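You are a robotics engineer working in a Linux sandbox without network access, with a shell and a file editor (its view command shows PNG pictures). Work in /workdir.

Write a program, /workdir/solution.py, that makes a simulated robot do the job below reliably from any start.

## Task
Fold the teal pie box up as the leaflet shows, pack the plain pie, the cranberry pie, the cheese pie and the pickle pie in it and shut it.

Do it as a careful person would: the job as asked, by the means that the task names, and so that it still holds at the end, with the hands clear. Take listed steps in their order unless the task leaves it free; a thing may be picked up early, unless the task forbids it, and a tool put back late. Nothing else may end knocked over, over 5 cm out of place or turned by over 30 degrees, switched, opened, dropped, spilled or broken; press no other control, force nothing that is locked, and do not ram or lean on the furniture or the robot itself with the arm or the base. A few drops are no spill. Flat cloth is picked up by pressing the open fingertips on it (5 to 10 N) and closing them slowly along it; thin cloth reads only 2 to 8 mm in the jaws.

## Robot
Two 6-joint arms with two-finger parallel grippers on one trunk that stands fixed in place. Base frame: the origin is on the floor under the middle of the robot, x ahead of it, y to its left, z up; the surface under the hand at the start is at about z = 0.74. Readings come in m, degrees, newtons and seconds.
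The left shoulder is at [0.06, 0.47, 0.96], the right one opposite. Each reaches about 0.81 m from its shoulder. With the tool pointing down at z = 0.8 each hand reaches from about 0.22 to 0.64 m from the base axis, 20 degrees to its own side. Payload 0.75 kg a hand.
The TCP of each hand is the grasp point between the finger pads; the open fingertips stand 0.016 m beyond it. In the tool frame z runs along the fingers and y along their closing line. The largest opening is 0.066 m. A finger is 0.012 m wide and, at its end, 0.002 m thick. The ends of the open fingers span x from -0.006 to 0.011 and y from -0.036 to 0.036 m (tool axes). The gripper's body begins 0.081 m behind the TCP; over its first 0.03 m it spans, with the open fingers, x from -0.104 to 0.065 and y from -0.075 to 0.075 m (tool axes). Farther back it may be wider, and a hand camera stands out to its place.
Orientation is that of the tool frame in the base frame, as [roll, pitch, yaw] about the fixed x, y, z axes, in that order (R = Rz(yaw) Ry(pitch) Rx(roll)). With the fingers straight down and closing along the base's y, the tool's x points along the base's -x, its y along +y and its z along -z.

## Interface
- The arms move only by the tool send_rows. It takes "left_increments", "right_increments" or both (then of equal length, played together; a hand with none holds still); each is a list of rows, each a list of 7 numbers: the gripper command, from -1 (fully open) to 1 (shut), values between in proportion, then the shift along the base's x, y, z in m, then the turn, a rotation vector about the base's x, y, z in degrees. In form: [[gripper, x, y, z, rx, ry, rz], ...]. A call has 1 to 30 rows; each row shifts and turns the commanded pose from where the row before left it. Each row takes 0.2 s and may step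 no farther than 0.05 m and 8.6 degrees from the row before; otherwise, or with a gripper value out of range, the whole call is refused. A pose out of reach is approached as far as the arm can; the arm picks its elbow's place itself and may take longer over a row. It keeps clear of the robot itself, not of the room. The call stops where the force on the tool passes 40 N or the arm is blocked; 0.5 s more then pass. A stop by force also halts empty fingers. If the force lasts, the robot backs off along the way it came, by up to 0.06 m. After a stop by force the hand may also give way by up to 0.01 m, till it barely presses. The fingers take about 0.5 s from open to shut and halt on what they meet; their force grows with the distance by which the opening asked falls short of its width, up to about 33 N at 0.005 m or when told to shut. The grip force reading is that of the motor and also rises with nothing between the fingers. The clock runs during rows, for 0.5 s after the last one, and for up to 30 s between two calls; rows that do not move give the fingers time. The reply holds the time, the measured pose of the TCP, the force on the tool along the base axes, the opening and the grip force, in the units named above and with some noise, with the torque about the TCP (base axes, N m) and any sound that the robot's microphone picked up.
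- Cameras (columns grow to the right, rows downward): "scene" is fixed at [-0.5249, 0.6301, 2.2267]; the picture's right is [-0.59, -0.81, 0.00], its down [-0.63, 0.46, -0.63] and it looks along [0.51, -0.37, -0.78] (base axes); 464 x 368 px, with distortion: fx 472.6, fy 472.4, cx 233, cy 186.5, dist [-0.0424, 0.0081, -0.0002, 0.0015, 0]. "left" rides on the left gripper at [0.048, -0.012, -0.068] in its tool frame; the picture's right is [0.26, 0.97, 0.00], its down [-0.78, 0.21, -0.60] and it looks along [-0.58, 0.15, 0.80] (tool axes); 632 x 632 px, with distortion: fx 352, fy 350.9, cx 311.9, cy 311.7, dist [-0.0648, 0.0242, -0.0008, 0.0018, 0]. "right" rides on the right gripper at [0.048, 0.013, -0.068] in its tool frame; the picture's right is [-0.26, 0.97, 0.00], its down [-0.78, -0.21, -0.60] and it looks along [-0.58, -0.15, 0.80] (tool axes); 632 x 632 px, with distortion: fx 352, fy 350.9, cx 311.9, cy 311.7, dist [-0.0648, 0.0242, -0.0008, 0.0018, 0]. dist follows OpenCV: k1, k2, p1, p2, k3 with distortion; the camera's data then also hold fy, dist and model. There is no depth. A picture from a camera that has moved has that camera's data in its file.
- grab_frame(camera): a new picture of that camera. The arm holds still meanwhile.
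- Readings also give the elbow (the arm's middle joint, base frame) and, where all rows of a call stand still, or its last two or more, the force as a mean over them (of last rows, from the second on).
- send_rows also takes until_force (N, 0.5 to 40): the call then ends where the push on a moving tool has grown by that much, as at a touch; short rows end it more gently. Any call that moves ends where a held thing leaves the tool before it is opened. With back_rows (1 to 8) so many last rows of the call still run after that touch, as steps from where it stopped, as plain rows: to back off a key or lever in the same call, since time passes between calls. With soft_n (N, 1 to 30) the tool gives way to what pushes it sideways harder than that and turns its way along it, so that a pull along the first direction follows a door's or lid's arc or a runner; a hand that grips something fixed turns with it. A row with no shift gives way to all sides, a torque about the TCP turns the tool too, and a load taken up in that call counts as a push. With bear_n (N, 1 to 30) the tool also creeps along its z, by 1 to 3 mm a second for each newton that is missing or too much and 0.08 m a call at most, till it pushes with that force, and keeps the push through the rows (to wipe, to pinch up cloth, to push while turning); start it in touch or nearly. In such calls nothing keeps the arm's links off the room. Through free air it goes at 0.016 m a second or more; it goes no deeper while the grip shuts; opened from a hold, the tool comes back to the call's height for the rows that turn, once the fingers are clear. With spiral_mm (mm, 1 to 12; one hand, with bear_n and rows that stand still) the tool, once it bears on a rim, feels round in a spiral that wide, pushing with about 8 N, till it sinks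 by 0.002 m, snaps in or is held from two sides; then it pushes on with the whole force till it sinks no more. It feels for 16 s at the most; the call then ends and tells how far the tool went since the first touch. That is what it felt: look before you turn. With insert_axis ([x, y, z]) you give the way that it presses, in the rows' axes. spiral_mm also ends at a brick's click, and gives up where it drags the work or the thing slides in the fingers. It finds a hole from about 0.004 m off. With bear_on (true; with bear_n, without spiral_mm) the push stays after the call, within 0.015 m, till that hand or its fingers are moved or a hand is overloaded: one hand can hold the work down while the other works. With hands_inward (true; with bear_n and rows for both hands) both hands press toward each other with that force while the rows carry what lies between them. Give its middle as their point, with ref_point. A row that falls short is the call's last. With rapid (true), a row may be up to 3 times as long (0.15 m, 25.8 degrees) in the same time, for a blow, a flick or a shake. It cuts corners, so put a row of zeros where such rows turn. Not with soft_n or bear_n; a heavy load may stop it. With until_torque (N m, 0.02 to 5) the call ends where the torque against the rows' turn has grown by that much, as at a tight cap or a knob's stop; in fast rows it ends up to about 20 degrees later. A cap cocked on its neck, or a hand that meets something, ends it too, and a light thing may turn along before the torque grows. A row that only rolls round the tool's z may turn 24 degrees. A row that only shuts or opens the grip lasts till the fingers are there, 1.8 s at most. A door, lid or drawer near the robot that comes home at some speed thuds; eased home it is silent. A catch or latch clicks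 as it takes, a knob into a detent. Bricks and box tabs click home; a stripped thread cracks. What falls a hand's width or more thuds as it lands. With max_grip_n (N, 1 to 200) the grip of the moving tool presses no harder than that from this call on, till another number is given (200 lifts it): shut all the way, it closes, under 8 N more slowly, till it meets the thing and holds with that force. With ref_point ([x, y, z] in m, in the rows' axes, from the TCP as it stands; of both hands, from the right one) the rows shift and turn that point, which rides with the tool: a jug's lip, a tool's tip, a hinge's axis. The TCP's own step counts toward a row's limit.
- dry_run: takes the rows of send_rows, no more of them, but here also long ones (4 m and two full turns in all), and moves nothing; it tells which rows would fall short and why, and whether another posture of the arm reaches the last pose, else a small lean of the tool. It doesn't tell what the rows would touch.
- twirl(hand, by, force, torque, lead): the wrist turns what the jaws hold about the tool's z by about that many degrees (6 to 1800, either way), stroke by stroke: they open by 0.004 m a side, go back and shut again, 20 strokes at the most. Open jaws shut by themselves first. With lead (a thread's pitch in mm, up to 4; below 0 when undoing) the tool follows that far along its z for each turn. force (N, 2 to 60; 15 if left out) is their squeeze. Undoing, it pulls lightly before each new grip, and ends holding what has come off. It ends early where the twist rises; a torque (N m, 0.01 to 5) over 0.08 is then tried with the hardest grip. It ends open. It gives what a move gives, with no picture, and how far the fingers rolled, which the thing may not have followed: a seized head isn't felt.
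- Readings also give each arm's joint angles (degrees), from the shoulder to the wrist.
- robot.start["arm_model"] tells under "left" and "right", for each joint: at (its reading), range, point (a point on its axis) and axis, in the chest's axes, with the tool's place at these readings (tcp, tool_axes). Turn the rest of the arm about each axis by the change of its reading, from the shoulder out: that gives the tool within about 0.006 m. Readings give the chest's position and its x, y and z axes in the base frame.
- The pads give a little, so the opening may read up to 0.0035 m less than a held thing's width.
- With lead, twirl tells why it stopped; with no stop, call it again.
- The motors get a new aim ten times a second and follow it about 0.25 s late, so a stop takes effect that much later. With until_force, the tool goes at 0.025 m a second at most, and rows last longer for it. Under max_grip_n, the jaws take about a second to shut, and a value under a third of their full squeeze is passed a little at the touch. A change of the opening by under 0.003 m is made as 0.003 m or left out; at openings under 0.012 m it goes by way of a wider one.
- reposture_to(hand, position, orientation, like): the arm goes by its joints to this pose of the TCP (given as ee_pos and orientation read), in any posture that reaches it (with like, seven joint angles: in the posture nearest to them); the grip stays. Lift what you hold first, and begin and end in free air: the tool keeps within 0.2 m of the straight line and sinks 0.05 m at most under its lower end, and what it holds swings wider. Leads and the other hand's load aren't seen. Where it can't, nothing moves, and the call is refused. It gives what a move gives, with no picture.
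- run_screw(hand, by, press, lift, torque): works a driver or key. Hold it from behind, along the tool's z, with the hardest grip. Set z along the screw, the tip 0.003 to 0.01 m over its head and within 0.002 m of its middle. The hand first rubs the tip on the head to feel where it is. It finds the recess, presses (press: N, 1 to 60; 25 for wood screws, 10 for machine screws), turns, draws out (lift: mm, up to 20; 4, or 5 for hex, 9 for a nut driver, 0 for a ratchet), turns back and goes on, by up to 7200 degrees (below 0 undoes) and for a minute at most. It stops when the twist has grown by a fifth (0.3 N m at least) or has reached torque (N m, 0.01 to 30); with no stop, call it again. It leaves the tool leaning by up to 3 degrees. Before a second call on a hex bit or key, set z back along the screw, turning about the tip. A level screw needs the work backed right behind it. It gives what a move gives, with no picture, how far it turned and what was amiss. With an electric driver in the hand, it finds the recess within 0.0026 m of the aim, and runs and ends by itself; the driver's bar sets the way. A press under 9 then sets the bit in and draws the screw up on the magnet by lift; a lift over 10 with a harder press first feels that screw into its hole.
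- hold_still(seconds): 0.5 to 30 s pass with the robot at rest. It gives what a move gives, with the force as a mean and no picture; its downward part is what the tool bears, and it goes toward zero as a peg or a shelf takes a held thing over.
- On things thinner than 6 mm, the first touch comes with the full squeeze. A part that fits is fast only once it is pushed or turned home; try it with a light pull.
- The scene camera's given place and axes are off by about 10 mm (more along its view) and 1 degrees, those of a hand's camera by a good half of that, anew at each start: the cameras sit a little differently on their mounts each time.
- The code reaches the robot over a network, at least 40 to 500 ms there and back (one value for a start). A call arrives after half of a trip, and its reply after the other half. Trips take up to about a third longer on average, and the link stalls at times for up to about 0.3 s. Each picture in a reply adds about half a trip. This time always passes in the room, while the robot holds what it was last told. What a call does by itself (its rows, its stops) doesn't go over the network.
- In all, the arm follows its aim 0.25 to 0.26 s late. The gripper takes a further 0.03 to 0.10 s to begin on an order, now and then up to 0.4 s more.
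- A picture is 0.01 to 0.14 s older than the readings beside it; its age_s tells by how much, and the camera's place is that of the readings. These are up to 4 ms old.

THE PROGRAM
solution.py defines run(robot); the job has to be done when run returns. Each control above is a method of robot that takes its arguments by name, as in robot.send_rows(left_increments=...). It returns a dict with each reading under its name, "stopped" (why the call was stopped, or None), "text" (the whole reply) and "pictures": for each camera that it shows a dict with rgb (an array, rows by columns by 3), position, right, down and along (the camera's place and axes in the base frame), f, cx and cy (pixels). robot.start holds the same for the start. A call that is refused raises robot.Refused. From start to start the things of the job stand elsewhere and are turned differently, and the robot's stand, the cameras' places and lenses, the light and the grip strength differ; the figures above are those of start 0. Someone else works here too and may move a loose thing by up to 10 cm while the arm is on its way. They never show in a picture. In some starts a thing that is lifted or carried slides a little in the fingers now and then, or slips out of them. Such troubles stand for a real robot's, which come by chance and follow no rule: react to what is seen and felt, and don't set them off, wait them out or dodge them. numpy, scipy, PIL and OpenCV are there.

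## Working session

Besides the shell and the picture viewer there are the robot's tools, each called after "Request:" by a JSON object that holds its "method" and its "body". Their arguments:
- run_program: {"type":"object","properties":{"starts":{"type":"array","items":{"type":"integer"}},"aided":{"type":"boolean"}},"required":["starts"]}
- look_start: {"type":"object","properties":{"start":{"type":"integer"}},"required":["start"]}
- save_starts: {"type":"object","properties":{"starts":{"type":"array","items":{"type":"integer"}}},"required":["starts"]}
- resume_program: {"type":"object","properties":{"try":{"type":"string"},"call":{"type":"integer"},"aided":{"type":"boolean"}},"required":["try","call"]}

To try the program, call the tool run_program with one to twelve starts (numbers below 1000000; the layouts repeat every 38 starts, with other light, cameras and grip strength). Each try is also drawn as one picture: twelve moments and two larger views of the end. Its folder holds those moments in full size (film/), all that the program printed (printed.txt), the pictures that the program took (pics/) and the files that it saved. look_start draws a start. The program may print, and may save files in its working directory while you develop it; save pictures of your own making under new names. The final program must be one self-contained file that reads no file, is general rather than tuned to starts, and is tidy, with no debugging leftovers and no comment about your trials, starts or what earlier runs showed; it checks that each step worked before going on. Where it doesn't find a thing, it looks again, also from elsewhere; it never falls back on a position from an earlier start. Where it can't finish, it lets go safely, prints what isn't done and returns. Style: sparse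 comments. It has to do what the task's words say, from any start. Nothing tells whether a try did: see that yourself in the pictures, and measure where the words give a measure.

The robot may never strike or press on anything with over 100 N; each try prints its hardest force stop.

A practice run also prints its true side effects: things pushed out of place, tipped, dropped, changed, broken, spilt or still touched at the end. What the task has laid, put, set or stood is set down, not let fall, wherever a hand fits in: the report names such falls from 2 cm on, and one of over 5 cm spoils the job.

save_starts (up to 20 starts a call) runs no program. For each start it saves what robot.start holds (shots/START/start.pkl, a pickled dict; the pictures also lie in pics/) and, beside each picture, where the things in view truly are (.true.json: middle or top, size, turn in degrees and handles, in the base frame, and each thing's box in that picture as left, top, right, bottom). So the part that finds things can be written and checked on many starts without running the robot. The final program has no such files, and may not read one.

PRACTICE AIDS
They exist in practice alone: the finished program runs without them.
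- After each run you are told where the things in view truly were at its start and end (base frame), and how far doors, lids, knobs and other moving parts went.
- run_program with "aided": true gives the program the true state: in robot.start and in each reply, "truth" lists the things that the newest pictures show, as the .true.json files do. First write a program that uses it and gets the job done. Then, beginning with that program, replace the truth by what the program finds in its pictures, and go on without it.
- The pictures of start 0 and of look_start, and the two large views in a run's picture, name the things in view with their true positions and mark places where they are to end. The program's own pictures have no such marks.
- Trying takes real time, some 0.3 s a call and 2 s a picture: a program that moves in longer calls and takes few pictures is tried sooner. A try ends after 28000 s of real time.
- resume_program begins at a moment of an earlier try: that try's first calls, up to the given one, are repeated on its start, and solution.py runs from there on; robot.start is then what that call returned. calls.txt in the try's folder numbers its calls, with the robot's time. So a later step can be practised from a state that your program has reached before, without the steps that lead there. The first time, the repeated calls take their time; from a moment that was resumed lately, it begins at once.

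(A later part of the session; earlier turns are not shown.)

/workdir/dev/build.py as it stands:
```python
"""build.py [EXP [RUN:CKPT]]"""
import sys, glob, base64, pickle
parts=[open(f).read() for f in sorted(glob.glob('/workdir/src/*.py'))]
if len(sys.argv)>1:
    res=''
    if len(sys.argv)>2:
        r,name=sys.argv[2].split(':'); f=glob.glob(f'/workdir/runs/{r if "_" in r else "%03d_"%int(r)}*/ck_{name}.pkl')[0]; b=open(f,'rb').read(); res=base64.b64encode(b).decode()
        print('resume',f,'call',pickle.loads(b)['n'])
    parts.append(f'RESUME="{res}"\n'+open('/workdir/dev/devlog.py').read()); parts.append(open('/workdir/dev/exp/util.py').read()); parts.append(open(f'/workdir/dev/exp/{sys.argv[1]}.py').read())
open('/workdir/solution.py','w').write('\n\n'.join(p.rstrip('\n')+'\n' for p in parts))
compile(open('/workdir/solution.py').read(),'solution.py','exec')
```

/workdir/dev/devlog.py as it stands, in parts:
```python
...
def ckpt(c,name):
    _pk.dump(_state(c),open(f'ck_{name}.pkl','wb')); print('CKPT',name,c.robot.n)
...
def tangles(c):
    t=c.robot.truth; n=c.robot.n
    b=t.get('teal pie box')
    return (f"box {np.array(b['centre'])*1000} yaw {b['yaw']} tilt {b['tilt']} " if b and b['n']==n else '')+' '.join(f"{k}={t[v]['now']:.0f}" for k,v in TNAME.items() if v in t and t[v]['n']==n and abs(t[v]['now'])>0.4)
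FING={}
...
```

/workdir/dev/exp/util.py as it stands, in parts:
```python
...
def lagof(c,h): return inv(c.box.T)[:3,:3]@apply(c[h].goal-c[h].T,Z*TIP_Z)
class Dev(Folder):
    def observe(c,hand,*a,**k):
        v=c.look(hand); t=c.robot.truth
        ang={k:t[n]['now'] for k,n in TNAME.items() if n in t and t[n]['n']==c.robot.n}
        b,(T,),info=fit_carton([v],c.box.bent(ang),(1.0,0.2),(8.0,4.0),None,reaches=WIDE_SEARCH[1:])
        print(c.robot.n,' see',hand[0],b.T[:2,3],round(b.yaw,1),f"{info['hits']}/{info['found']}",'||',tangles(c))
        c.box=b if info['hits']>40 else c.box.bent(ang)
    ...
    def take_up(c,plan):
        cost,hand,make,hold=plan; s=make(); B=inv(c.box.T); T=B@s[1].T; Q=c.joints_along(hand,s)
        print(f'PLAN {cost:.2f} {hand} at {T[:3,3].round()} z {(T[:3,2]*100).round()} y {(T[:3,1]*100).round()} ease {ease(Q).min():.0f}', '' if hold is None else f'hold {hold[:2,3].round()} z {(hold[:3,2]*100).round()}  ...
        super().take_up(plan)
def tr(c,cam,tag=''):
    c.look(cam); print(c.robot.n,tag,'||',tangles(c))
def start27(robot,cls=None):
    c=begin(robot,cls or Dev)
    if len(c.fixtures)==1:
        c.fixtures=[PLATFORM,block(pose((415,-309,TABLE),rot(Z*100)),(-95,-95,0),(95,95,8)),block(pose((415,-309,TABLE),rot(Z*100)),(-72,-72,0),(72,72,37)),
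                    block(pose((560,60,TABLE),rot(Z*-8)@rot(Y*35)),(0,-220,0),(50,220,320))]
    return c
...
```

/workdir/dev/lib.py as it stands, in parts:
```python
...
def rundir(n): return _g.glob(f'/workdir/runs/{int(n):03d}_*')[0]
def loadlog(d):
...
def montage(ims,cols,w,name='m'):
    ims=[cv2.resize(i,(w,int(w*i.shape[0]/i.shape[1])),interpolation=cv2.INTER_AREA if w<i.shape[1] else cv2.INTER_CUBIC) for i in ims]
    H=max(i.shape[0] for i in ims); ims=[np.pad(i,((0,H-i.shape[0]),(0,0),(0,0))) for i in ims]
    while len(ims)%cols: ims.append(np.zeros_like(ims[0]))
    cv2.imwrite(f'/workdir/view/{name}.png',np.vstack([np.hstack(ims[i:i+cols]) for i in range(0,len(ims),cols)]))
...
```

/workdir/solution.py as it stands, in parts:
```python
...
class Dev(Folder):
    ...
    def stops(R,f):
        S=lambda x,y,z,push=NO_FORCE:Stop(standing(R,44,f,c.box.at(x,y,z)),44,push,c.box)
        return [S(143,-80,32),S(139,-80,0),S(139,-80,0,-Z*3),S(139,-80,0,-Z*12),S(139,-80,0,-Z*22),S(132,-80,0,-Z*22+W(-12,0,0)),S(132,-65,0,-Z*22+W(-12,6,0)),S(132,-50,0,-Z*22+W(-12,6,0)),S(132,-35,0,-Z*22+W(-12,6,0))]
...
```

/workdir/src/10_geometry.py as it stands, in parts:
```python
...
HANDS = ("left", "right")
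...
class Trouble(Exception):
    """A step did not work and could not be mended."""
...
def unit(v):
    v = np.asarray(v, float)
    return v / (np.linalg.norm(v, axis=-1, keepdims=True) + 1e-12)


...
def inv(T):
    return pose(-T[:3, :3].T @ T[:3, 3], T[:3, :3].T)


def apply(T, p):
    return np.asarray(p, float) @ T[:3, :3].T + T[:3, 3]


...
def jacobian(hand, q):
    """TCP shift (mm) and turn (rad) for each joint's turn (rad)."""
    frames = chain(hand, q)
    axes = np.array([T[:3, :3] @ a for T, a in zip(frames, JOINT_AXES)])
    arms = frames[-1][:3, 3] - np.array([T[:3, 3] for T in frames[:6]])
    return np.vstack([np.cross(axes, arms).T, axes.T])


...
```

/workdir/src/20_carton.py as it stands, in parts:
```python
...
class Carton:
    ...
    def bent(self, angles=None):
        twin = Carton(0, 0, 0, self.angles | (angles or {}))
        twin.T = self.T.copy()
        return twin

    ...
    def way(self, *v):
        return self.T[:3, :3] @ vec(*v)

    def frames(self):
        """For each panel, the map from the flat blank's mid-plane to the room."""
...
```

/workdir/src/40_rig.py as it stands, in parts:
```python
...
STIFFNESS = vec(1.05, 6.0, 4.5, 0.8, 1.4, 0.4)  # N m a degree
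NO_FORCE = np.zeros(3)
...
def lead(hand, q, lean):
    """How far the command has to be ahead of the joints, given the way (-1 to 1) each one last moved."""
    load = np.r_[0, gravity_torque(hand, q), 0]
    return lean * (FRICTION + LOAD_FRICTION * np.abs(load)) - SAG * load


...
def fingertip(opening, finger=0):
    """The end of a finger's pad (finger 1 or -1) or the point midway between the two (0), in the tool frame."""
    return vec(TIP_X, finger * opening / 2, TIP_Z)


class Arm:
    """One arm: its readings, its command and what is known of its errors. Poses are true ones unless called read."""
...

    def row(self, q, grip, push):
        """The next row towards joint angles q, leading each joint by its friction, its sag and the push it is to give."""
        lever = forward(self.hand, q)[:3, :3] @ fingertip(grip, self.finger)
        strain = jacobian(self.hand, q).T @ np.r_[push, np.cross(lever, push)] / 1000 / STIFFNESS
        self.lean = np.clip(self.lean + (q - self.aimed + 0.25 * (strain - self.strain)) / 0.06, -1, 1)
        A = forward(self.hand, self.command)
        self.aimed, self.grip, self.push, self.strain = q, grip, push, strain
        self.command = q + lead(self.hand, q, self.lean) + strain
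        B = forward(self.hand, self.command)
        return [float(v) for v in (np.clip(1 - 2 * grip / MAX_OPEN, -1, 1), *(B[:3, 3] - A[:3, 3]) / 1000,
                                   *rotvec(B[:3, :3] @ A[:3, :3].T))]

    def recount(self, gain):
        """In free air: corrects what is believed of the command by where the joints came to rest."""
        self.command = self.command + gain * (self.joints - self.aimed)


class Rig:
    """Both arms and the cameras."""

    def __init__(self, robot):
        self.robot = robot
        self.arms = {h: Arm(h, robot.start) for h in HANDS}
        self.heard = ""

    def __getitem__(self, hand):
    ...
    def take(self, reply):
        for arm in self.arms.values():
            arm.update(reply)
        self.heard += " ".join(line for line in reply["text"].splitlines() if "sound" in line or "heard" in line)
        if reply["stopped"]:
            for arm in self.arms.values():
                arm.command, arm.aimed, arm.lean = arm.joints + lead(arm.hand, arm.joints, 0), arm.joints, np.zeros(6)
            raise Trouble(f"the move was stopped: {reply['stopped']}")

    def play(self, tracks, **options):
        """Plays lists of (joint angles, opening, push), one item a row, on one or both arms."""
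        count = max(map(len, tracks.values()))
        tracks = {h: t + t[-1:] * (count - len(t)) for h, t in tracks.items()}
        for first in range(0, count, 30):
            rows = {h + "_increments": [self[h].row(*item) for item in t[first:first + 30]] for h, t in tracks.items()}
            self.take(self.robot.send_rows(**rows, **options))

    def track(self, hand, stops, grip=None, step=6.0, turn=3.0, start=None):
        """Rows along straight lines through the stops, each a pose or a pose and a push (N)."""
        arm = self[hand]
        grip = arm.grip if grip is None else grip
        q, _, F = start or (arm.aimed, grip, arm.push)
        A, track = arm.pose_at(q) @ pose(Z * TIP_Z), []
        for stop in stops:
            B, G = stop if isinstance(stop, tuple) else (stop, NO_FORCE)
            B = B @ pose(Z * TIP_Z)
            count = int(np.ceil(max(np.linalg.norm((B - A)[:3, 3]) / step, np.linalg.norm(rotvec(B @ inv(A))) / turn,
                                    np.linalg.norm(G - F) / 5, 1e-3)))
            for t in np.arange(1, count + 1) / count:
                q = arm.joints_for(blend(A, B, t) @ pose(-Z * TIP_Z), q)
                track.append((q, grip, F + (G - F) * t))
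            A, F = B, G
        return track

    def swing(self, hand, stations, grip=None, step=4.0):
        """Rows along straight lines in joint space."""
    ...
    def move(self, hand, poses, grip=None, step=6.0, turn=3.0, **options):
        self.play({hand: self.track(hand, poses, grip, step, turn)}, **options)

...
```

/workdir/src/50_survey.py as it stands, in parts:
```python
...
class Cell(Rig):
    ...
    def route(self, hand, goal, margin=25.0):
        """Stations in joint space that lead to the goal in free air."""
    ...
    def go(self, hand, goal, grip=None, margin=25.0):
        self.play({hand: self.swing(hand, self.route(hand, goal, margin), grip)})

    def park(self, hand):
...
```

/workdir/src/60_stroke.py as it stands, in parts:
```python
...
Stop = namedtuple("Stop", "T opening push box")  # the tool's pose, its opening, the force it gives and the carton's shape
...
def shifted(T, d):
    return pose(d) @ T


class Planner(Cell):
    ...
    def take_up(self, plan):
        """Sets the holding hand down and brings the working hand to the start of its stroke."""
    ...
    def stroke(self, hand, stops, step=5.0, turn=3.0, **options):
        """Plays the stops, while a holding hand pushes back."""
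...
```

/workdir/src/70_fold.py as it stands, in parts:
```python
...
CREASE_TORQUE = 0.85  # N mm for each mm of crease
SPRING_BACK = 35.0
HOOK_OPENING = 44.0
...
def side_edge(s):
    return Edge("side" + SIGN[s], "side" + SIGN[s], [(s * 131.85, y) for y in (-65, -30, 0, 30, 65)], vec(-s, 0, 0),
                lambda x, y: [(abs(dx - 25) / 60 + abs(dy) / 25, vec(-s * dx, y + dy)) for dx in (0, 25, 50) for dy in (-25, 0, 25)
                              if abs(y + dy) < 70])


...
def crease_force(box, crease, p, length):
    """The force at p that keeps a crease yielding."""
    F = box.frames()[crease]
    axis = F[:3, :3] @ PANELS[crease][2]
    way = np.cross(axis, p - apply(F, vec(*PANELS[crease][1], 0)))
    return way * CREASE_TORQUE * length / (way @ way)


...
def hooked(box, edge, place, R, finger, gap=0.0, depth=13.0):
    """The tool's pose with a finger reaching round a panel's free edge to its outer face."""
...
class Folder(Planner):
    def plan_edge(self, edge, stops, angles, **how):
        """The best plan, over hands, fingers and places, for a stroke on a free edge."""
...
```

```bash
cd /workdir
cat > dev/exp/e2.py <<'E'
def run(robot):
    c=start27(robot); c.holding={}
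    for h in HANDS: c[h].finger=0
    for h in HANDS: c.move(h,[c[h].T,shifted(c[h].T,Z*40)])
    c.observe('right'); e=side_edge(1)
    for peak,secs in ((60,[0]),(92,[0]),(92,[30,30]),(115,[0]),(137,[0]),(137,[30,30])):
        plan = c.plan_edge(e, hook_stops, (c.box.angles[e.crease], 60, peak), peak=peak)
        c.take_up(plan); h=plan[1]; c.observe(h); stops=plan[2]()
        c.stroke(h,stops[:-4]); tr(c,h,f' PEAK {peak} lag {lagof(c,h)}')
        for s in secs:
            if s: c.take(c.robot.hold_still(seconds=s)); tr(c,h,f' held lag {lagof(c,h)}')
        c.stroke(h,stops[-4:],step=7); c.observe(h)
        if peak>100 or secs[0]: c.take(c.robot.hold_still(seconds=30)); tr(c,h,' later')
        ckpt(c,f'p{peak}_{len(secs)}')
E
sed -i 's/^SPRING_BACK = 35.0/SPRING_BACK = 42.0/' src/70_fold.py
python3 dev/build.py e2 20:nip
```

```text
resume /workdir/runs/020_start27/ck_nip.pkl call 51
```

Request:
{"method": "resume_program", "body": {"try": "020_start27", "call": 51, "aided": true}}

```text
start 27: the program ran to its end; ended at 514 s after 68 calls; force stops 0; side effects: pie box is still touched; picture: runs/029_start27/film.png
truly, at the start (base frame, m): teal pie box middle [0.365, 0.06, 0.741], turned -12.0 degrees; plain pie middle [0.466, -0.345, 0.76], turned 100.0 degrees; teal pie box inside top [0.366, 0.062, 0.743], turned -12.0 degrees; cranberry pie middle [0.45, -0.258, 0.76], turned 140.0 degrees; cheese pie middle [0.379, -0.36, 0.76], turned -180.0 degrees; pickle pie middle [0.363, -0.274, 0.76], turned -140.0 degrees; teal pie box left front ear middle [0.235, -0.032, 0.741], turned to -0.0 degrees (shut 90.0, open 0.0); teal pie box left side middle [0.258, 0.082, 0.741], turned to 0.0 degrees (shut 90.0, open 0.0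); teal pie box front wall middle [0.342, -0.052, 0.741], turned to -0.0 degrees (shut 90.0, open 0.0); teal pie box wall top middle [0.337, -0.077, 0.741], turned to 0.0 degrees (shut 90.0, open 0.0); teal pie box inner wall middle [0.332, -0.102, 0.741], turned to 0.0 degrees (shut 90.0, open 0.0); pie tray middle [0.415, -0.309, 0.744], turned 100.0 degrees; teal pie box right front ear middle [0.449, -0.076, 0.741], turned to -0.0 degrees (shut 90.0, open 0.0); teal pie box left back ear middle [0.281, 0.194, 0.741], turned to 0.0 degrees (shut 90.0, open 0.0); teal pie box right side middle [0.472, 0.039, 0.741], turned to 0.0 degrees (shut 90.0, open 0.0); teal pie box back wall middle [0.388, 0.172, 0.741], turned to -0.0 degrees (shut 90.0, open 0.0)
truly, at the end (base frame, m): teal pie box middle [0.361, 0.06, 0.741], turned -9.0 degrees; plain pie middle [0.466, -0.345, 0.76], turned 100.0 degrees; teal pie box inside top [0.362, 0.062, 0.743], turned -9.0 degrees; cranberry pie middle [0.45, -0.258, 0.76], turned 140.0 degrees; cheese pie middle [0.379, -0.36, 0.76], turned -180.0 degrees; pickle pie middle [0.363, -0.274, 0.76], turned -140.0 degrees; teal pie box left side middle [0.254, 0.078, 0.742], turned to 1.2 degrees (shut 90.0, open 0.0); teal pie box front wall middle [0.343, -0.052, 0.742], turned to 0.2 degrees (shut 90.0, open 0.0); teal pie box right side middle [0.469, 0.043, 0.746], turned to 11.3 degrees (shut 90.0, open 0.0); teal pie box wall top middle [0.339, -0.078, 0.742], turned to -0.0 degrees (shut 90.0, open 0.0); teal pie box left front ear middle [0.235, -0.037, 0.742], turned to 0.0 degrees (shut 90.0, open 0.0); teal pie box inner wall middle [0.335, -0.103, 0.742], turned to -0.0 degrees (shut 90.0, open 0.0); teal pie box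 right front ear middle [0.45, -0.072, 0.746], turned to 0.0 degrees (shut 90.0, open 0.0); teal pie box back wall middle [0.38, 0.173, 0.741], turned to 0.0 degrees (shut 90.0, open 0.0); teal pie box left back ear middle [0.272, 0.19, 0.742], turned to 0.0 degrees (shut 90.0, open 0.0); teal pie box right back ear middle [0.487, 0.155, 0.746], turned to 0.0 degrees (shut 90.0, open 0.0)
truly, parts that move: teal pie box left front ear turns from 90 (shut) to 0 (open) degrees: -0 at the start, -0 to -0 on the way, 0 at the end; teal pie box left side turns from 90 (shut) to 0 (open) degrees: 0 at the start, 0 to 1.3 on the way, 1.2 at the end; teal pie box front wall turns from 90 (shut) to 0 (open) degrees: -0 at the start, -0 to 0.3 on the way, 0.2 at the end; teal pie box wall top turns from 90 (shut) to 0 (open) degrees: 0 at the start, 0 to 0 on the way, -0 at the end; teal pie box inner wall turns from 90 (shut) to 0 (open) degrees: 0 at the start, 0 to 0 on the way, -0 at the end; teal pie box right front ear turns from 90 (shut) to 0 (open) degrees: -0 at the start, -0.1 to -0 on the way, 0 at the end; teal pie box left back ear turns from 90 (shut) to 0 (open) degrees: 0 at the start, 0 to 0.1 on the way, 0 at the end; teal pie box right side turns from 90 (shut) to 0 (open) degrees: 0 at the start, 0 to 36.4 on the way, 11.3 at the end
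 side-=1 side+=10
73  see r [359.6  60.8] -9.4 165/168 || box [361.  60. 741.] yaw -10.0 tilt 0 side-=1 side+=10
CKPT p92_1 73
PLAN 1.47 right at [123. -39.  25.] z [-27.  61. -74.] y [ 89. -14. -44.] ease 7 hold [-30. -29.] z [ 14.  -1. -99.] y [ -10. -100.] cpu 10
75  see r [360.   60.4] -9.4 144/148 || box [361.  60. 741.] yaw -10.0 tilt 0 side-=1 side+=10
77  PEAK 92 lag [ 24.1 -15.   -8.1] || box [361.  60. 741.] yaw -10.0 tilt 0 side-=1 side+=11
79  held lag [ 24.4 -15.6 -14.2] || box [361.  60. 741.] yaw -10.0 tilt 0 side-=1 side+=11
81  held lag [ 23.9 -16.4 -17.2] || box [361.  60. 741.] yaw -9.0 tilt 0 side-=1 side+=11
83  see r [360.1  60.3] -9.2 167/171 || box [361.  60. 741.] yaw -9.0 tilt 0 side-=1 side+=11
85  later || box [361.  60. 741.] yaw -9.0 tilt 0 side-=1 side+=11
CKPT p92_2 85
PLAN 1.72 right at [123. -39.  25.] z [-27.  61. -74.] y [ 89. -14. -44.] ease 7 hold [-32. -31.] z [ 27.   4. -96.] y [ 16. -99.] cpu 14
90  see r [360.1  60.6] -9.3 155/158 || box [361.  61. 741.] yaw -9.0 tilt 0 side-=1 side+=11
92  PEAK 115 lag [ 23.7 -12.6  -5.5] || box [361.  61. 741.] yaw -9.0 tilt 0 side-=1 side+=11
94  see r [359.9  60.5] -9.2 194/195 || box [361.  61. 741.] yaw -9.0 tilt 0 side-=1 side+=11
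96  later || box [361.  60. 741.] yaw -9.0 tilt 0 side-=1 side+=11
CKPT p115_1 96
PLAN 1.54 right at [124. -34.  28.] z [-27.  61. -74.] y [-89.  14.  44.] ease 6 hold [-32. -31.] z [ 27.   4. -96.] y [ 16. -99.] cpu 16
99  see r [360.   60.8] -9.0 200/206 || box [361.  60. 741.] yaw -9.0 tilt 0 side-=1 side+=11
102  PEAK 137 lag [18.2 -8.5 -2.9] || box [361.  60. 741.] yaw -9.0 tilt 0 side-=1 side+=11
104  see r [360.1  61.1] -9.0 221/230 || box [361.  60. 741.] yaw -9.0 tilt 0 side-=1 side+=11
106  later || box [361.  60. 741.] yaw -9.0 tilt 0 side-=1 side+=11
CKPT p137_1 106
PLAN 1.56 right at [124. -34.  28.] z [-27.  61. -74.] y [-89.  14.  44.] ease 6 hold [-32. -31.] z [ 27.   4. -96.] y [ 16. -99.] cpu 19
108  see r [360.3  60.9] -9.0 199/204 || box [361.  60. 741.] yaw -9.0 tilt 0 side-=1 side+=11
111  PEAK 137 lag [18.3 -7.1 -2. ] || box [361.  60. 741.] yaw -9.0 tilt 0 side-=1 side+=11
113  held lag [18.8 -8.1 -7.6] || box [361.  60. 741.] yaw -9.0 tilt 0 side-=1 side+=11
115  held lag [ 18.4  -8.9 -10.9] || box [362.  60. 741.] yaw -9.0 tilt 0 side-=1 side+=11
117  see r [360.9  61.1] -9.0 225/231 || box [362.  60. 741.] yaw -9.0 tilt 0 side-=1 side+=11
119  later || box [361.  60. 741.] yaw -9.0 tilt 0 side-=1 side+=11
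CKPT p137_2 119
```

```bash
cd /workdir; head -14 runs/029_start27/printed.txt | cut -c1-200; cat dev/an8.py; cat dev/lib.py | head -40; cat runs/029_start27/calls.txt | sed -n 50,70p | cut -c1-120
```

```text
54  see r [360.4  61.8] -9.1 84/84 || box [360.  61. 741.] yaw -10.0 tilt 0 side-=1 side+=14
PLAN 1.70 right at [122. -39.  25.] z [-27.  61. -74.] y [ 89. -14. -44.] ease 7 hold [-26. -25.] z [  2. -14. -99.] y [-99. -16.] cpu 4
59  see r [359.6  60.6] -9.4 132/135 || box [361.  60. 741.] yaw -10.0 tilt 0 side-=1 side+=14
61  PEAK 60 lag [ 17.  -15.9 -12.8] || box [361.  60. 741.] yaw -10.0 tilt 0 side-=1 side+=14
63  see r [359.7  60.4] -9.4 160/166 || box [361.  60. 741.] yaw -10.0 tilt 0 side-=1 side+=10
CKPT p60_1 63
PLAN 1.69 right at [123. -39.  25.] z [-27.  61. -74.] y [ 89. -13. -44.] ease 7 hold [-30. -29.] z [ 14.  -1. -99.] y [ -10. -100.] cpu 7
69  see r [359.5  60.6] -9.3 143/146 || box [361.  60. 741.] yaw -10.0 tilt 0 side-=1 side+=10
71  PEAK 92 lag [ 24.  -15.8  -7.8] || box [361.  60. 741.] yaw -10.0 tilt 0 side-=1 side+=10
73  see r [359.6  60.8] -9.4 165/168 || box [361.  60. 741.] yaw -10.0 tilt 0 side-=1 side+=10
CKPT p92_1 73
PLAN 1.47 right at [123. -39.  25.] z [-27.  61. -74.] y [ 89. -14. -44.] ease 7 hold [-30. -29.] z [ 14.  -1. -99.] y [ -10. -100.] cpu 10
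75  see r [360.   60.4] -9.4 144/148 || box [361.  60. 741.] yaw -10.0 tilt 0 side-=1 side+=10
77  PEAK 92 lag [ 24.1 -15.   -8.1] || box [361.  60. 741.] yaw -10.0 tilt 0 side-=1 side+=11
exec(open('/workdir/dev/lib.py').read())
L=loadlog(rundir(sys.argv[1])); a,b=int(sys.argv[2]),int(sys.argv[3])
for e in L:
    if not a<=e['n']<=b: continue
    r=e['reply']; nt=e['note']
    if e['name']=='grab_frame':
        t={x['name'].replace('teal pie box ',''):x for x in r['truth']}
        print(e['n'],'pic',t.get('teal pie box',{}).get('centre'),t.get('right side',{}).get('now'),'model',nt['box'][0][:2,3],atan(nt['box'][0][1,0],nt['box'][0][0,0])); continue
    s=''
    for h in HANDS:
        A=Arm(h,r); A.errors=nt[h]['errors']; B=inv(nt['box'][0])
        T=A.T; P=apply(B@T,finger_points(A.opening)); low=P[P[:,2].argmin()]
        G=apply(B@A.pose_at(nt[h]['aimed']),finger_points(A.opening))[P[:,2].argmin()]
        s+=f" | {h[0]} low {low.round(1)} aim {G.round(1)} F {(B[:3,:3]@A.force).round(0)} o {A.opening:.0f}"
    print(e['n'],len(next(iter(e['kw'].values()))) if e['name']=='send_rows' else '',s)
import glob as _g, pickle, json, sys, os
for _f in sorted(_g.glob('/workdir/src/*.py')): exec(compile(open(_f).read(),_f,'exec'))
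np.set_printoptions(precision=2,suppress=True,linewidth=170)
def lastrun(k=-1): return sorted(_g.glob('/workdir/runs/*'),key=lambda s:int(os.path.basename(s).split('_')[0]))[k]
def rundir(n): return _g.glob(f'/workdir/runs/{int(n):03d}_*')[0]
def loadlog(d):
    out=[]
    with open(d+'/log.pkl','rb') as f:
        while True:
            try: out.append(pickle.load(f))
            except EOFError: break
    for e in out:
        for c in e['reply'].get('pictures',{}).values():
            if c['rgb'].ndim==1: c['rgb']=cv2.imdecode(c['rgb'],1)
    return out
def truth_of(s):
    T={}
    for cam in ['left','scene','right']:
        for t in json.load(open(f'/workdir/shots/{s}/pics/000_{cam}.true.json'))['things']: T[t['name']]=t
    return T
def rd(r,h): return pose(np.array(r[h+'_ee_pos'])*1000,Rotation.from_euler('xyz',r[h+'_orientation'],degrees=True).as_matrix())
def draw(view,carton,T=None,tag=''):
    T=view.T if T is None else T
    im=view.rgb[...,::-1].copy(); P,u,n,o,free=visible_edges(view,T,np.array(list(carton.frames().values())))
    for a,f in zip(u,free): cv2.circle(im,tuple(np.round(a*8).astype(int)),8,(0,0,255) if f else (0,255,255),-1,cv2.LINE_AA,3)
    cv2.putText(im,str(tag),(5,im.shape[0]-10),0,0.8,(0,255,255),2)
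    return im
def montage(ims,cols,w,name='m'):
    ims=[cv2.resize(i,(w,int(w*i.shape[0]/i.shape[1])),interpolation=cv2.INTER_AREA if w<i.shape[1] else cv2.INTER_CUBIC) for i in ims]
    H=max(i.shape[0] for i in ims); ims=[np.pad(i,((0,H-i.shape[0]),(0,0),(0,0))) for i in ims]
    while len(ims)%cols: ims.append(np.zeros_like(ims[0]))
    cv2.imwrite(f'/workdir/view/{name}.png',np.vstack([np.hstack(ims[i:i+cols]) for i in range(0,len(ims),cols)]))
TP=np.load('/workdir/dev/truepose.npy')*[1000,1000,180/np.pi]
50 123.3 s send_rows
51 123.5 s grab_frame
52 125.8 s send_rows
53 128.9 s send_rows
54 129.0 s grab_frame
55 138.5 s send_rows
56 142.7 s send_rows
57 147.0 s send_rows
58 150.0 s send_rows
59 150.1 s grab_frame
60 154.9 s send_rows
61 155.0 s grab_frame
62 158.2 s send_rows
63 158.3 s grab_frame
64 163.8 s send_rows
65 170.5 s send_rows
66 176.2 s send_rows
67 177.5 s send_rows
68 180.3 s send_rows
69 180.5 s grab_frame
70 186.4 s send_rows
```

```bash
cd /workdir
python3 - <<'E'
s=open('src/40_rig.py').read()
s=s.replace('''    def row(self, q, grip, push):''','''    def give(self, way):
        """How many mm the fingertip yields in a direction for each newton along it."""
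        lever = self.T[:3, :3] @ fingertip(self.grip, self.finger)
        torque = jacobian(self.hand, self.joints).T @ np.r_[way, np.cross(lever, way)]
        return np.radians(torque @ (torque / 1000 / STIFFNESS))

    def row(self, q, grip, push):''')
open('src/40_rig.py','w').write(s)
E
cat > dev/exp/e2.py <<'E'
def hook_stops(box, edge, place, R, finger, peak):
    start = box.angles[edge.crease]
    first = hooked(box, edge, place, R, finger, 7)
    stops = [Stop(shifted(first, Z * 32), HOOK_OPENING, NO_FORCE, box), Stop(first, HOOK_OPENING, NO_FORCE, box)]
    pad=-finger*R[:,1]
    for angle in np.r_[start,np.linspace(start+6, peak, int((peak - start) / 13) + 2)]:
        shape = box.bent({edge.crease: angle})
        T = hooked(shape, edge, place, R, finger)
        force = crease_force(shape, edge.crease, apply(T, fingertip(HOOK_OPENING, finger)), 176)
        along=shape.frames()[edge.panel][:3,:3]@edge.inward
        force=force*np.clip((angle-start+6)/20,0,1)
        force=force+along*np.linalg.norm(force)*np.clip(pad@along/(pad@unit(force)),0,1.5) if pad@along>0 else force
        stops.append(Stop(T, HOOK_OPENING, force, shape))
    rest = max(peak - 60, 10)
    for angle, share in ((peak - (peak - rest) / 3, 0.4), ((peak + 2 * rest) / 3, 0), (rest, 0)):
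        shape = box.bent({edge.crease: angle})
        stops.append(Stop(hooked(shape, edge, place, R, finger, 5 * (angle == rest)), HOOK_OPENING, stops[-1].push * share, shape))
    return stops + [Stop(shifted(stops[-1].T, Z * 40 - box.way(*edge.inward) * 4), HOOK_OPENING, NO_FORCE, shape)]
def drive(c,h,stops,e,verbose):
    extra=0
    for s in stops:
        n=s.box.frames()[e.panel][:3,2]
        c.stroke(h,[s._replace(push=s.push+extra*n)],step=4)
        lag=c[h].lag; g=c[h].give(n)
        if verbose or s is stops[-1]: tr(c,h,f'  aim {s.box.angles[e.crease]:.0f} Fn {(s.push@n+extra):.1f} lag n {lag@n:.1f} {inv(c.box.T)[:3,:3]@lag} give {g:.1f}')
        if np.linalg.norm(lag)>16: raise Trouble('slipped')
        extra=np.clip(extra+0.8*(lag@n)/g,-4,10)
def run(robot):
    c=start27(robot); e=side_edge(1)
    for i,(peak,secs) in enumerate(((92,[0]),(92,[30,30]),(115,[0]),(137,[0]),(137,[30,30]))):
        plan = c.plan_edge(e, hook_stops, (c.box.angles[e.crease], 60, peak), peak=peak)
        c.take_up(plan); h=plan[1]; c.observe(h); stops=plan[2]()
        c[h].finger=1 if (inv(c.box.T)@stops[1].T)[0,1]>0 else -1
        c.stroke(h,stops[1:2]); drive(c,h,stops[2:-4]+stops[-5:-4],e,i==0)
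        for s in secs:
            if s: c.take(c.robot.hold_still(seconds=s)); tr(c,h,f' held lag {lagof(c,h)}')
        c.stroke(h,stops[-4:],step=7); c.observe(h)
        if peak>100 or secs[0]: c.take(c.robot.hold_still(seconds=30)); tr(c,h,' later')
        ckpt(c,f'p{peak}_{len(secs)}')
E
python3 - <<'E'
s=open('/workdir/dev/exp/util.py').read()
s=s.replace("""        print(f'PLAN {cost:.2f}""","""        if getattr(c,'quiet',0)<1: print(f'PLAN {cost:.2f}""")
open('/workdir/dev/exp/util.py','w').write(s)
s=open('/workdir/dev/devlog.py').read()
s=s.replace('''f"box {np.array(b['centre'])*1000} yaw {b['yaw']} tilt {b['tilt']} "''','''f"{np.array(b['centre'])*1000} {b['yaw']:.0f}{'/%d'%b['tilt'] if b['tilt'] else ''} "''')
open('/workdir/dev/devlog.py','w').write(s)
E
sed -i 's/c=start27(robot); e=side_edge(1)/c=start27(robot); e=side_edge(1); c.quiet=1/' dev/exp/e2.py
python3 dev/build.py e2 29:p60_1
```

```text
resume /workdir/runs/029_start27/ck_p60_1.pkl call 63
```

Request:
{"method": "resume_program", "body": {"try": "029_start27", "call": 63, "aided": true}}

```text
start 27: the program crashed; ended at 186 s after 13 calls; force stops 0; side effects: pie box is still touched; pie box right side is still touched; picture: runs/030_start27/film.png
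truly, at the start (base frame, m): teal pie box middle [0.365, 0.06, 0.741], turned -12.0 degrees; plain pie middle [0.466, -0.345, 0.76], turned 100.0 degrees; teal pie box inside top [0.366, 0.062, 0.743], turned -12.0 degrees; cranberry pie middle [0.45, -0.258, 0.76], turned 140.0 degrees; cheese pie middle [0.379, -0.36, 0.76], turned -180.0 degrees; pickle pie middle [0.363, -0.274, 0.76], turned -140.0 degrees; teal pie box left front ear middle [0.235, -0.032, 0.741], turned to -0.0 degrees (shut 90.0, open 0.0); teal pie box left side middle [0.258, 0.082, 0.741], turned to 0.0 degrees (shut 90.0, open 0.0); teal pie box front wall middle [0.342, -0.052, 0.741], turned to -0.0 degrees (shut 90.0, open 0.0); teal pie box wall top middle [0.337, -0.077, 0.741], turned to 0.0 degrees (shut 90.0, open 0.0); teal pie box inner wall middle [0.332, -0.102, 0.741], turned to 0.0 degrees (shut 90.0, open 0.0); pie tray middle [0.415, -0.309, 0.744], turned 100.0 degrees; teal pie box right front ear middle [0.449, -0.076, 0.741], turned to -0.0 degrees (shut 90.0, open 0.0); teal pie box left back ear middle [0.281, 0.194, 0.741], turned to 0.0 degrees (shut 90.0, open 0.0); teal pie box right side middle [0.472, 0.039, 0.741], turned to 0.0 degrees (shut 90.0, open 0.0); teal pie box back wall middle [0.388, 0.172, 0.741], turned to -0.0 degrees (shut 90.0, open 0.0)
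truly, at the end (base frame, m): teal pie box middle [0.36, 0.061, 0.741], turned -10.0 degrees; plain pie middle [0.466, -0.345, 0.76], turned 100.0 degrees; teal pie box inside top [0.361, 0.062, 0.743], turned -10.0 degrees; cranberry pie middle [0.45, -0.258, 0.76], turned 140.0 degrees; cheese pie middle [0.379, -0.36, 0.76], turned -180.0 degrees; teal pie box right side middle [0.468, 0.042, 0.745], turned to 9.4 degrees (shut 90.0, open 0.0); teal pie box left side middle [0.253, 0.079, 0.742], turned to 1.3 degrees (shut 90.0, open 0.0); teal pie box front wall middle [0.341, -0.052, 0.742], turned to 0.3 degrees (shut 90.0, open 0.0); teal pie box right front ear middle [0.448, -0.073, 0.745], turned to 0.0 degrees (shut 90.0, open 0.0); teal pie box wall top middle [0.337, -0.078, 0.742], turned to -0.0 degrees (shut 90.0, open 0.0); teal pie box left front ear middle [0.233, -0.036, 0.742], turned to 0.0 degrees (shut 90.0, open 0.0); teal pie box inner wall middle [0.333, -0.103, 0.742], turned to -0.0 degrees (shut 90.0, open 0.0); teal pie box right back ear middle [0.486, 0.155, 0.745], turned to 0.0 degrees (shut 90.0, open 0.0); teal pie box back wall middle [0.379, 0.173, 0.741], turned to 0.0 degrees (shut 90.0, open 0.0); teal pie box left back ear middle [0.272, 0.191, 0.742], turned to 0.0 degrees (shut 90.0, open 0.0); pie box leaflet middle [0.679, 0.113, 0.873], turned -100.0 degrees
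truly, parts that move: teal pie box left front ear turns from 90 (shut) to 0 (open) degrees: -0 at the start, -0 to -0 on the way, 0 at the end; teal pie box left side turns from 90 (shut) to 0 (open) degrees: 0 at the start, 0 to 1.3 on the way, 1.3 at the end; teal pie box front wall turns from 90 (shut) to 0 (open) degrees: -0 at the start, -0 to 0.3 on the way, 0.3 at the end; teal pie box wall top turns from 90 (shut) to 0 (open) degrees: 0 at the start, 0 to 0 on the way, -0 at the end; teal pie box inner wall turns from 90 (shut) to 0 (open) degrees: 0 at the start, 0 to 0 on the way, -0 at the end; teal pie box right front ear turns from 90 (shut) to 0 (open) degrees: -0 at the start, -0 to -0 on the way, 0 at the end; teal pie box left back ear turns from 90 (shut) to 0 (open) degrees: 0 at the start, 0 to 0 on the way, 0 at the end; teal pie box right side turns from 90 (shut) to 0 (open) degrees: 0 at the start, 0 to 13.7 on the way, 9.4 at the end
69  see r [359.6  60.8] -9.5 143/146 || [360.  61. 741.] -10 side-=1 side+=10
72   aim 11 Fn 1.0 lag n -10.6 [  2.6  -9.5 -10.3] give 1.9 || [360.  61. 741.] -10 side-=1 side+=11
74   aim 17 Fn -2.0 lag n -9.8 [  8.  -10.6  -7.8] give 2.0 || [360.  61. 741.] -10 side-=1 side+=8
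76   aim 27 Fn -0.4 lag n -10.3 [ 10.3 -12.1  -6.3] give 2.4 || [360.  61. 741.] -10 side-=1 side+=9
Traceback (most recent call last):
  File "solution.py", line 1336, in run
    c.stroke(h,stops[1:2]); drive(c,h,stops[2:-4]+stops[-5:-4],e,i==0)
                            ~~~~~^^^^^^^^^^^^^^^^^^^^^^^^^^^^^^^^^^^^^
  File "solution.py", line 1328, in drive
    if np.linalg.norm(lag)>16: raise Trouble('slipped')
                               ^^^^^^^^^^^^^^^^^^^^^^^^
<run_path>.Trouble: slipped
```

```bash
cd /workdir; python3 dev/an8.py 30 64 76 | cut -c1-230; cat > /tmp/t.py <<'E'
exec(open('/workdir/dev/lib.py').read())
L=loadlog(rundir(30))
ims=[e['reply']['pictures']['right']['rgb'][...,::-1] for e in L if e['name']=='grab_frame'][:2]
f=sorted(_g.glob(rundir(30)+'/film/*'))
montage(ims+[cv2.imread(f[-1])],3,480)
E
python3 /tmp/t.py
```

```text
64 9  | l low [-59.7 -30.7  40.5] aim [-61.1 -29.1  38.8] F [ 2. -0. -3.] o 66 | r low [145.2 -27.4  52.5] aim [141.3 -33.9  41. ] F [ 1.  3. -3.] o 44
65 30  | l low [-62.5 -31.3  74.6] aim [-63.7 -31.4  74.9] F [-5.  6.  1.] o 66 | r low [146.  -26.8  55.4] aim [141.3 -33.9  41. ] F [ 2.  3. -2.] o 44
66 25  | l low [-24.7   5.5  38.3] aim [-26.3   5.8  37.7] F [-2.  2.  2.] o 66 | r low [146.5 -26.4  57.1] aim [141.3 -33.9  41. ] F [ 2.  3. -1.] o 44
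67 3  | l low [-24.6   5.4  38.3] aim [-26.3   5.8  37.7] F [-1.  3.  2.] o 66 | r low [142.6 -28.4  41.8] aim [139.4 -34.1  33.7] F [-1. -1.  2.] o 44
68 11  | l low [-34.  -64.    3.8] aim [-33.2 -64.9   2.7] F [-1.  2. 23.] o 66 | r low [142.3 -28.7  40.9] aim [139.4 -34.1  33.7] F [-1. -2.  2.] o 44
69 pic [0.36, 0.061, 0.741] 10.5 model [359.69  60.44] -9.416540340938715
70 7  | l low [-33.7 -64.4   3.8] aim [-33.  -65.3   2.7] F [-2.  3. 23.] o 66 | r low [142.1 -28.6  11.9] aim [139.4 -34.1   1.7] F [-6. -7.  2.] o 44
71 2  | l low [-33.7 -64.3   3.8] aim [-33.  -65.3   2.7] F [-0.  0. 22.] o 66 | r low [129.8 -24.5  12. ] aim [132.4 -34.1   1.7] F [ 8.  9. -4.] o 44
72 pic [0.36, 0.061, 0.741] 10.9 model [359.61  60.79] -9.476676773335294
73 1  | l low [-33.7 -64.3   3.8] aim [-33.  -65.3   2.7] F [-2.  0. 22.] o 66 | r low [121.9 -23.4   8.4] aim [129.8 -34.1   0.6] F [ 7.  9. -2.] o 44
74 pic [0.36, 0.061, 0.741] 8.2 model [359.61  60.79] -9.476676773335294
75 2  | l low [-33.7 -64.3   3.8] aim [-33.  -65.3   2.7] F [-3.  1. 21.] o 66 | r low [115.  -21.9   7.9] aim [125.3 -34.1   1.6] F [ 7.  9. -2.] o 44
76 pic [0.36, 0.061, 0.741] 9.3 model [359.61  60.79] -9.476676773335294
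```

View /workdir/view/m.png

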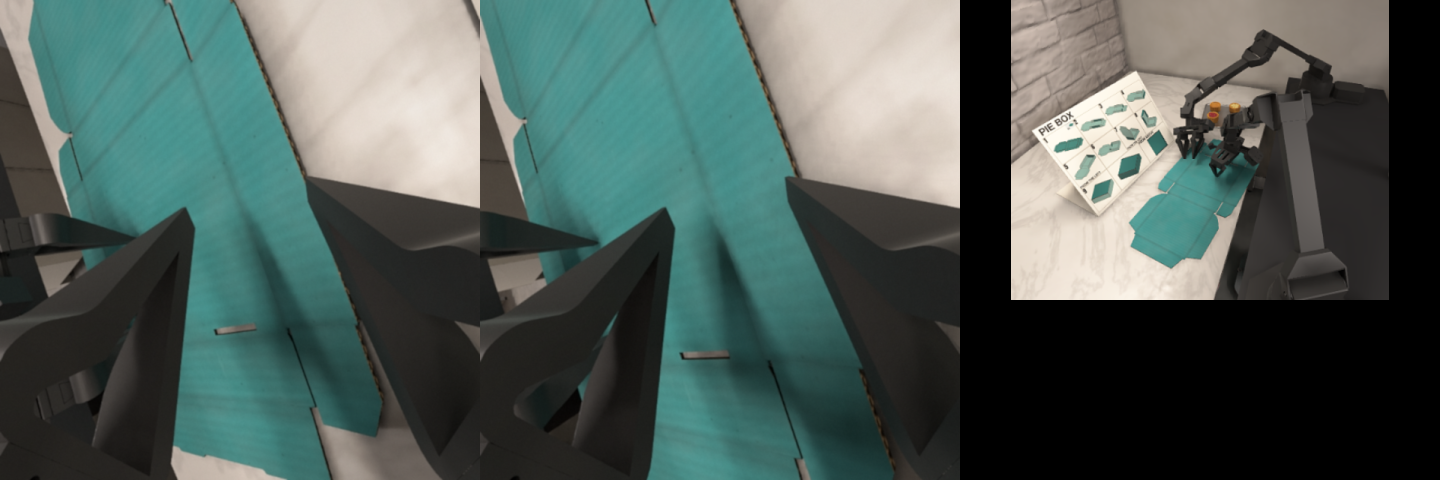

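```bash
cd /workdir; cat > /tmp/t.py <<'E'
exec(open('/workdir/dev/lib.py').read())
for run,a,b in ((20,36,51),(29,52,68)):
  L=loadlog(rundir(run))
  for e in L:
    if e['name']!='send_rows' or not a<=e['n']<=b: continue
    A=Arm('right',e['reply']); nt=e['note']['right']
    txt=[l for l in e['reply']['text'].splitlines() if any(w in l for w in ('short','reach','stopp','limit'))]
    print(run,e['n'],'R' if 'right_increments' in e['kw'] else '-', 'q',A.joints.round(0),'aim-q',nt['aimed']-A.joints,'cmd-q',nt['command']-A.joints,txt)
print(L[5]['reply']['text'][:900])
E
python3 /tmp/t.py | cut -c1-220
```

```text
20 36 R q [  65.   52.   70.    2.   35. -105.] aim-q [-0.12  0.05  0.01 -0.01 -0.54  0.15] cmd-q [-2.25  1.56  1.31 -0.75  0.48 -0.03] []
20 37 - q [  65.   52.   70.    2.   34. -105.] aim-q [-0.25  0.13 -0.16  0.27 -0.3  -0.02] cmd-q [-2.38  1.63  1.13 -0.46  0.73 -0.2 ] []
20 38 R q [  65.   52.   70.    2.   34. -105.] aim-q [-0.23  0.14 -0.12  0.16 -0.38 -0.26] cmd-q [-0.08  1.78  1.36  0.29  0.85 -0.44] []
20 41 - q [  65.   52.   70.    2.   34. -105.] aim-q [-0.21  0.14 -0.12  0.07 -0.39 -0.09] cmd-q [-0.06  1.78  1.36  0.21  0.85 -0.27] []
20 42 R q [  65.   52.   70.    2.   34. -105.] aim-q [-0.23  0.13 -0.16  0.19 -0.3   0.15] cmd-q [-2.36  1.63  1.13 -0.55  0.72 -0.03] []
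20 43 - q [  65.   52.   70.    2.   34. -105.] aim-q [-0.26  0.19 -0.33  0.38 -0.08 -0.08] cmd-q [-2.39  1.69  0.97 -0.35  0.95 -0.26] []
20 44 R q [  65.   52.   70.    3.   34. -105.] aim-q [-0.17  0.25 -0.42 -0.13 -0.01  0.21] cmd-q [-0.02  1.89  1.06  0.    1.22  0.03] []
20 47 - q [  65.   52.   70.    3.   34. -105.] aim-q [-0.17  0.27 -0.46 -0.13  0.    0.22] cmd-q [-0.02  1.91  1.03 -0.    1.24  0.04] []
20 48 R q [  65.   52.   70.    3.   34. -105.] aim-q [-0.18  0.25 -0.47 -0.13  0.03  0.21] cmd-q [-2.31  1.75  0.82 -0.86  1.06  0.03] []
20 49 - q [  65.   52.   70.    3.   34. -105.] aim-q [-0.33  0.25 -0.47 -0.31  0.02  0.58] cmd-q [-2.46  1.75  0.83 -1.04  1.05  0.4 ] []
20 50 R q [  65.   52.   70.    3.   34. -105.] aim-q [-0.32  0.23 -0.42 -0.4  -0.02  0.53] cmd-q [-0.17  1.87  1.06 -0.26  1.21  0.35] []
29 52 - q [  65.   52.   70.    3.   34. -105.] aim-q [-0.32  0.33 -0.65 -0.38  0.21  0.43] cmd-q [-0.17  1.97  0.83 -0.25  1.45  0.25] []
29 53 R q [  65.   47.   69.    2.   38. -105.] aim-q [ 0.09  0.15  1.22  0.05 -0.22  0.2 ] cmd-q [ 0.24 -2.1   0.2  -0.12 -0.16  0.38] []
29 55 R q [50. 53. 56. 27. 57. 50.] aim-q [ 0.01 -1.47  5.26  1.91 -4.29 -2.57] cmd-q [-0.14 -1.88  4.22  2.22 -4.18 -2.39] []
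29 56 R q [ 37.  61.  49.  46.  62. 133.] aim-q [ 0.32 -1.18  3.82 -0.34 -2.56 -1.26] cmd-q [ 0.17 -1.6   2.8   0.08 -2.38 -1.08] []
29 57 - q [ 37.  61.  49.  46.  62. 133.] aim-q [ 0.32 -1.27  3.96 -0.32 -2.59 -1.29] cmd-q [ 0.17 -1.7   2.93  0.09 -2.41 -1.11] []
29 58 - q [ 37.  61.  49.  46.  62. 133.] aim-q [ 0.32 -1.25  3.87 -0.35 -2.48 -1.31] cmd-q [ 0.17 -1.68  2.85  0.07 -2.3  -1.13] []
29 60 R q [ 42.  56.  61.  50.  56. 129.] aim-q [-1.63 -0.38  2.56 -0.89 -2.43 -1.21] cmd-q [ 0.29 -2.92  2.48  0.12 -2.08 -1.16] []
29 62 R q [ 37.  60.  49.  46.  62. 134.] aim-q [ 0.22 -1.39  4.05 -0.08 -2.61 -1.62] cmd-q [ 0.07 -3.77  3.03 -0.07 -2.43 -1.44] []
29 64 - q [ 37.  60.  49.  46.  62. 134.] aim-q [ 0.23 -1.17  4.24 -0.06 -2.71 -1.65] cmd-q [ 0.08 -3.55  3.21 -0.05 -2.53 -1.47] []
29 65 - q [ 37.  60.  49.  46.  62. 134.] aim-q [ 0.23 -0.97  4.34 -0.08 -2.68 -1.68] cmd-q [ 0.08 -3.36  3.32 -0.06 -2.5  -1.5 ] []
29 66 - q [ 37.  60.  48.  46.  62. 134.] aim-q [ 0.25 -0.95  4.63  0.04 -2.85 -1.79] cmd-q [ 0.1  -3.33  3.61  0.06 -2.67 -1.61] []
29 67 R q [ 37.  60.  50.  46.  61. 132.] aim-q [ 0.21 -1.14  3.46 -0.3  -2.24 -1.4 ] cmd-q [ 0.31 -1.57  3.43  0.11 -2.4  -1.58] []
29 68 - q [ 37.  61.  50.  46.  61. 132.] aim-q [ 0.2  -1.24  3.48 -0.34 -2.31 -1.39] cmd-q [ 0.29 -1.67  3.45  0.07 -2.47 -1.57] []
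clock: 142.7
left_ee_pos: [0.5001, 0.0782, 0.8418]
left_orientation: [155.2, -42.5, -81.9]
left_force: [4.5, -1.8, -1.7]
left_moment: [-0.01, -0.01, 0.02]
left_grip_width: 0.04
left_finger_force: 0.1
left_joint angles: [27.1, 57.1, 0.0, 52.0, 49.8, 76.8, 100.7]
left_elbow: [0.313, 0.3412, 1.0731]
right_ee_pos: [0.4762, 0.0082, 0.806]
right_orientation: [-148.3, -30.4, 56.1]
right_force: [-1.0, -1.3, 0.8]
right_moment: [-0.06, 0.03, 0.14]
right_grip_width: 0.0438
right_finger_force: 0.0
right_joint angles: [37.4, 60.8, 0.0, 49.0, 46.3, 61.6, 132.5]
right_elbow: [0.2909, -0.293, 1.054]
right joints allow a turn about the tool's z of: [40.0, -300.0]
chest position: [0.0, 0.0, 0.96]
chest axes: [[1.0, 0.0, 0.0], [0.0, 1.0, 0.0], [0.0, 0.0, 1.0]]
```

```bash
cd /workdir
python3 - <<'E'
s=open('src/40_rig.py').read()
a=s.index('    def recount(self, gain):'); b=s.index('class Rig:')
s=s[:a]+'''    def recount(self):
        """In free air: takes what is believed of the command from where the joints came to rest."""
        self.aimed, self.strain = self.joints, np.zeros(6)
        self.command = self.joints + lead(self.hand, self.joints, self.lean)


'''+s[b:]
s=s.replace('''                arm.command, arm.aimed, arm.lean = arm.joints + lead(arm.hand, arm.joints, 0), arm.joints, np.zeros(6)
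''','''                arm.command, arm.aimed, arm.lean = arm.joints + lead(arm.hand, arm.joints, 0), arm.joints, np.zeros(6)
''')
s=s.replace('''        count = max(map(len, tracks.values()))
''','''        for hand, arm in self.arms.items():
            if hand not in tracks and arm.lean.any() and not arm.push.any():
                arm.lean = np.zeros(6)
                tracks = tracks | {hand: [(arm.aimed, arm.grip, NO_FORCE)]}
        count = max(map(len, tracks.values()))
''')
open('src/40_rig.py','w').write(s)
s=open('src/50_survey.py').read()
s=s.replace('''        self.play({hand: self.swing(hand, self.route(hand, goal, margin), grip)})
''','''        arm = self[hand]
        self.play({hand: self.swing(hand, self.route(hand, goal, margin), grip)})
        for _ in range(3):
            if np.linalg.norm(arm.lag) < 2.5:
                break
            arm.recount()
            self.play({hand: self.swing(hand, [goal])})
''')
open('src/50_survey.py','w').write(s)
E
python3 dev/build.py e2 29:p60_1
```

```text
resume /workdir/runs/029_start27/ck_p60_1.pkl call 63
```

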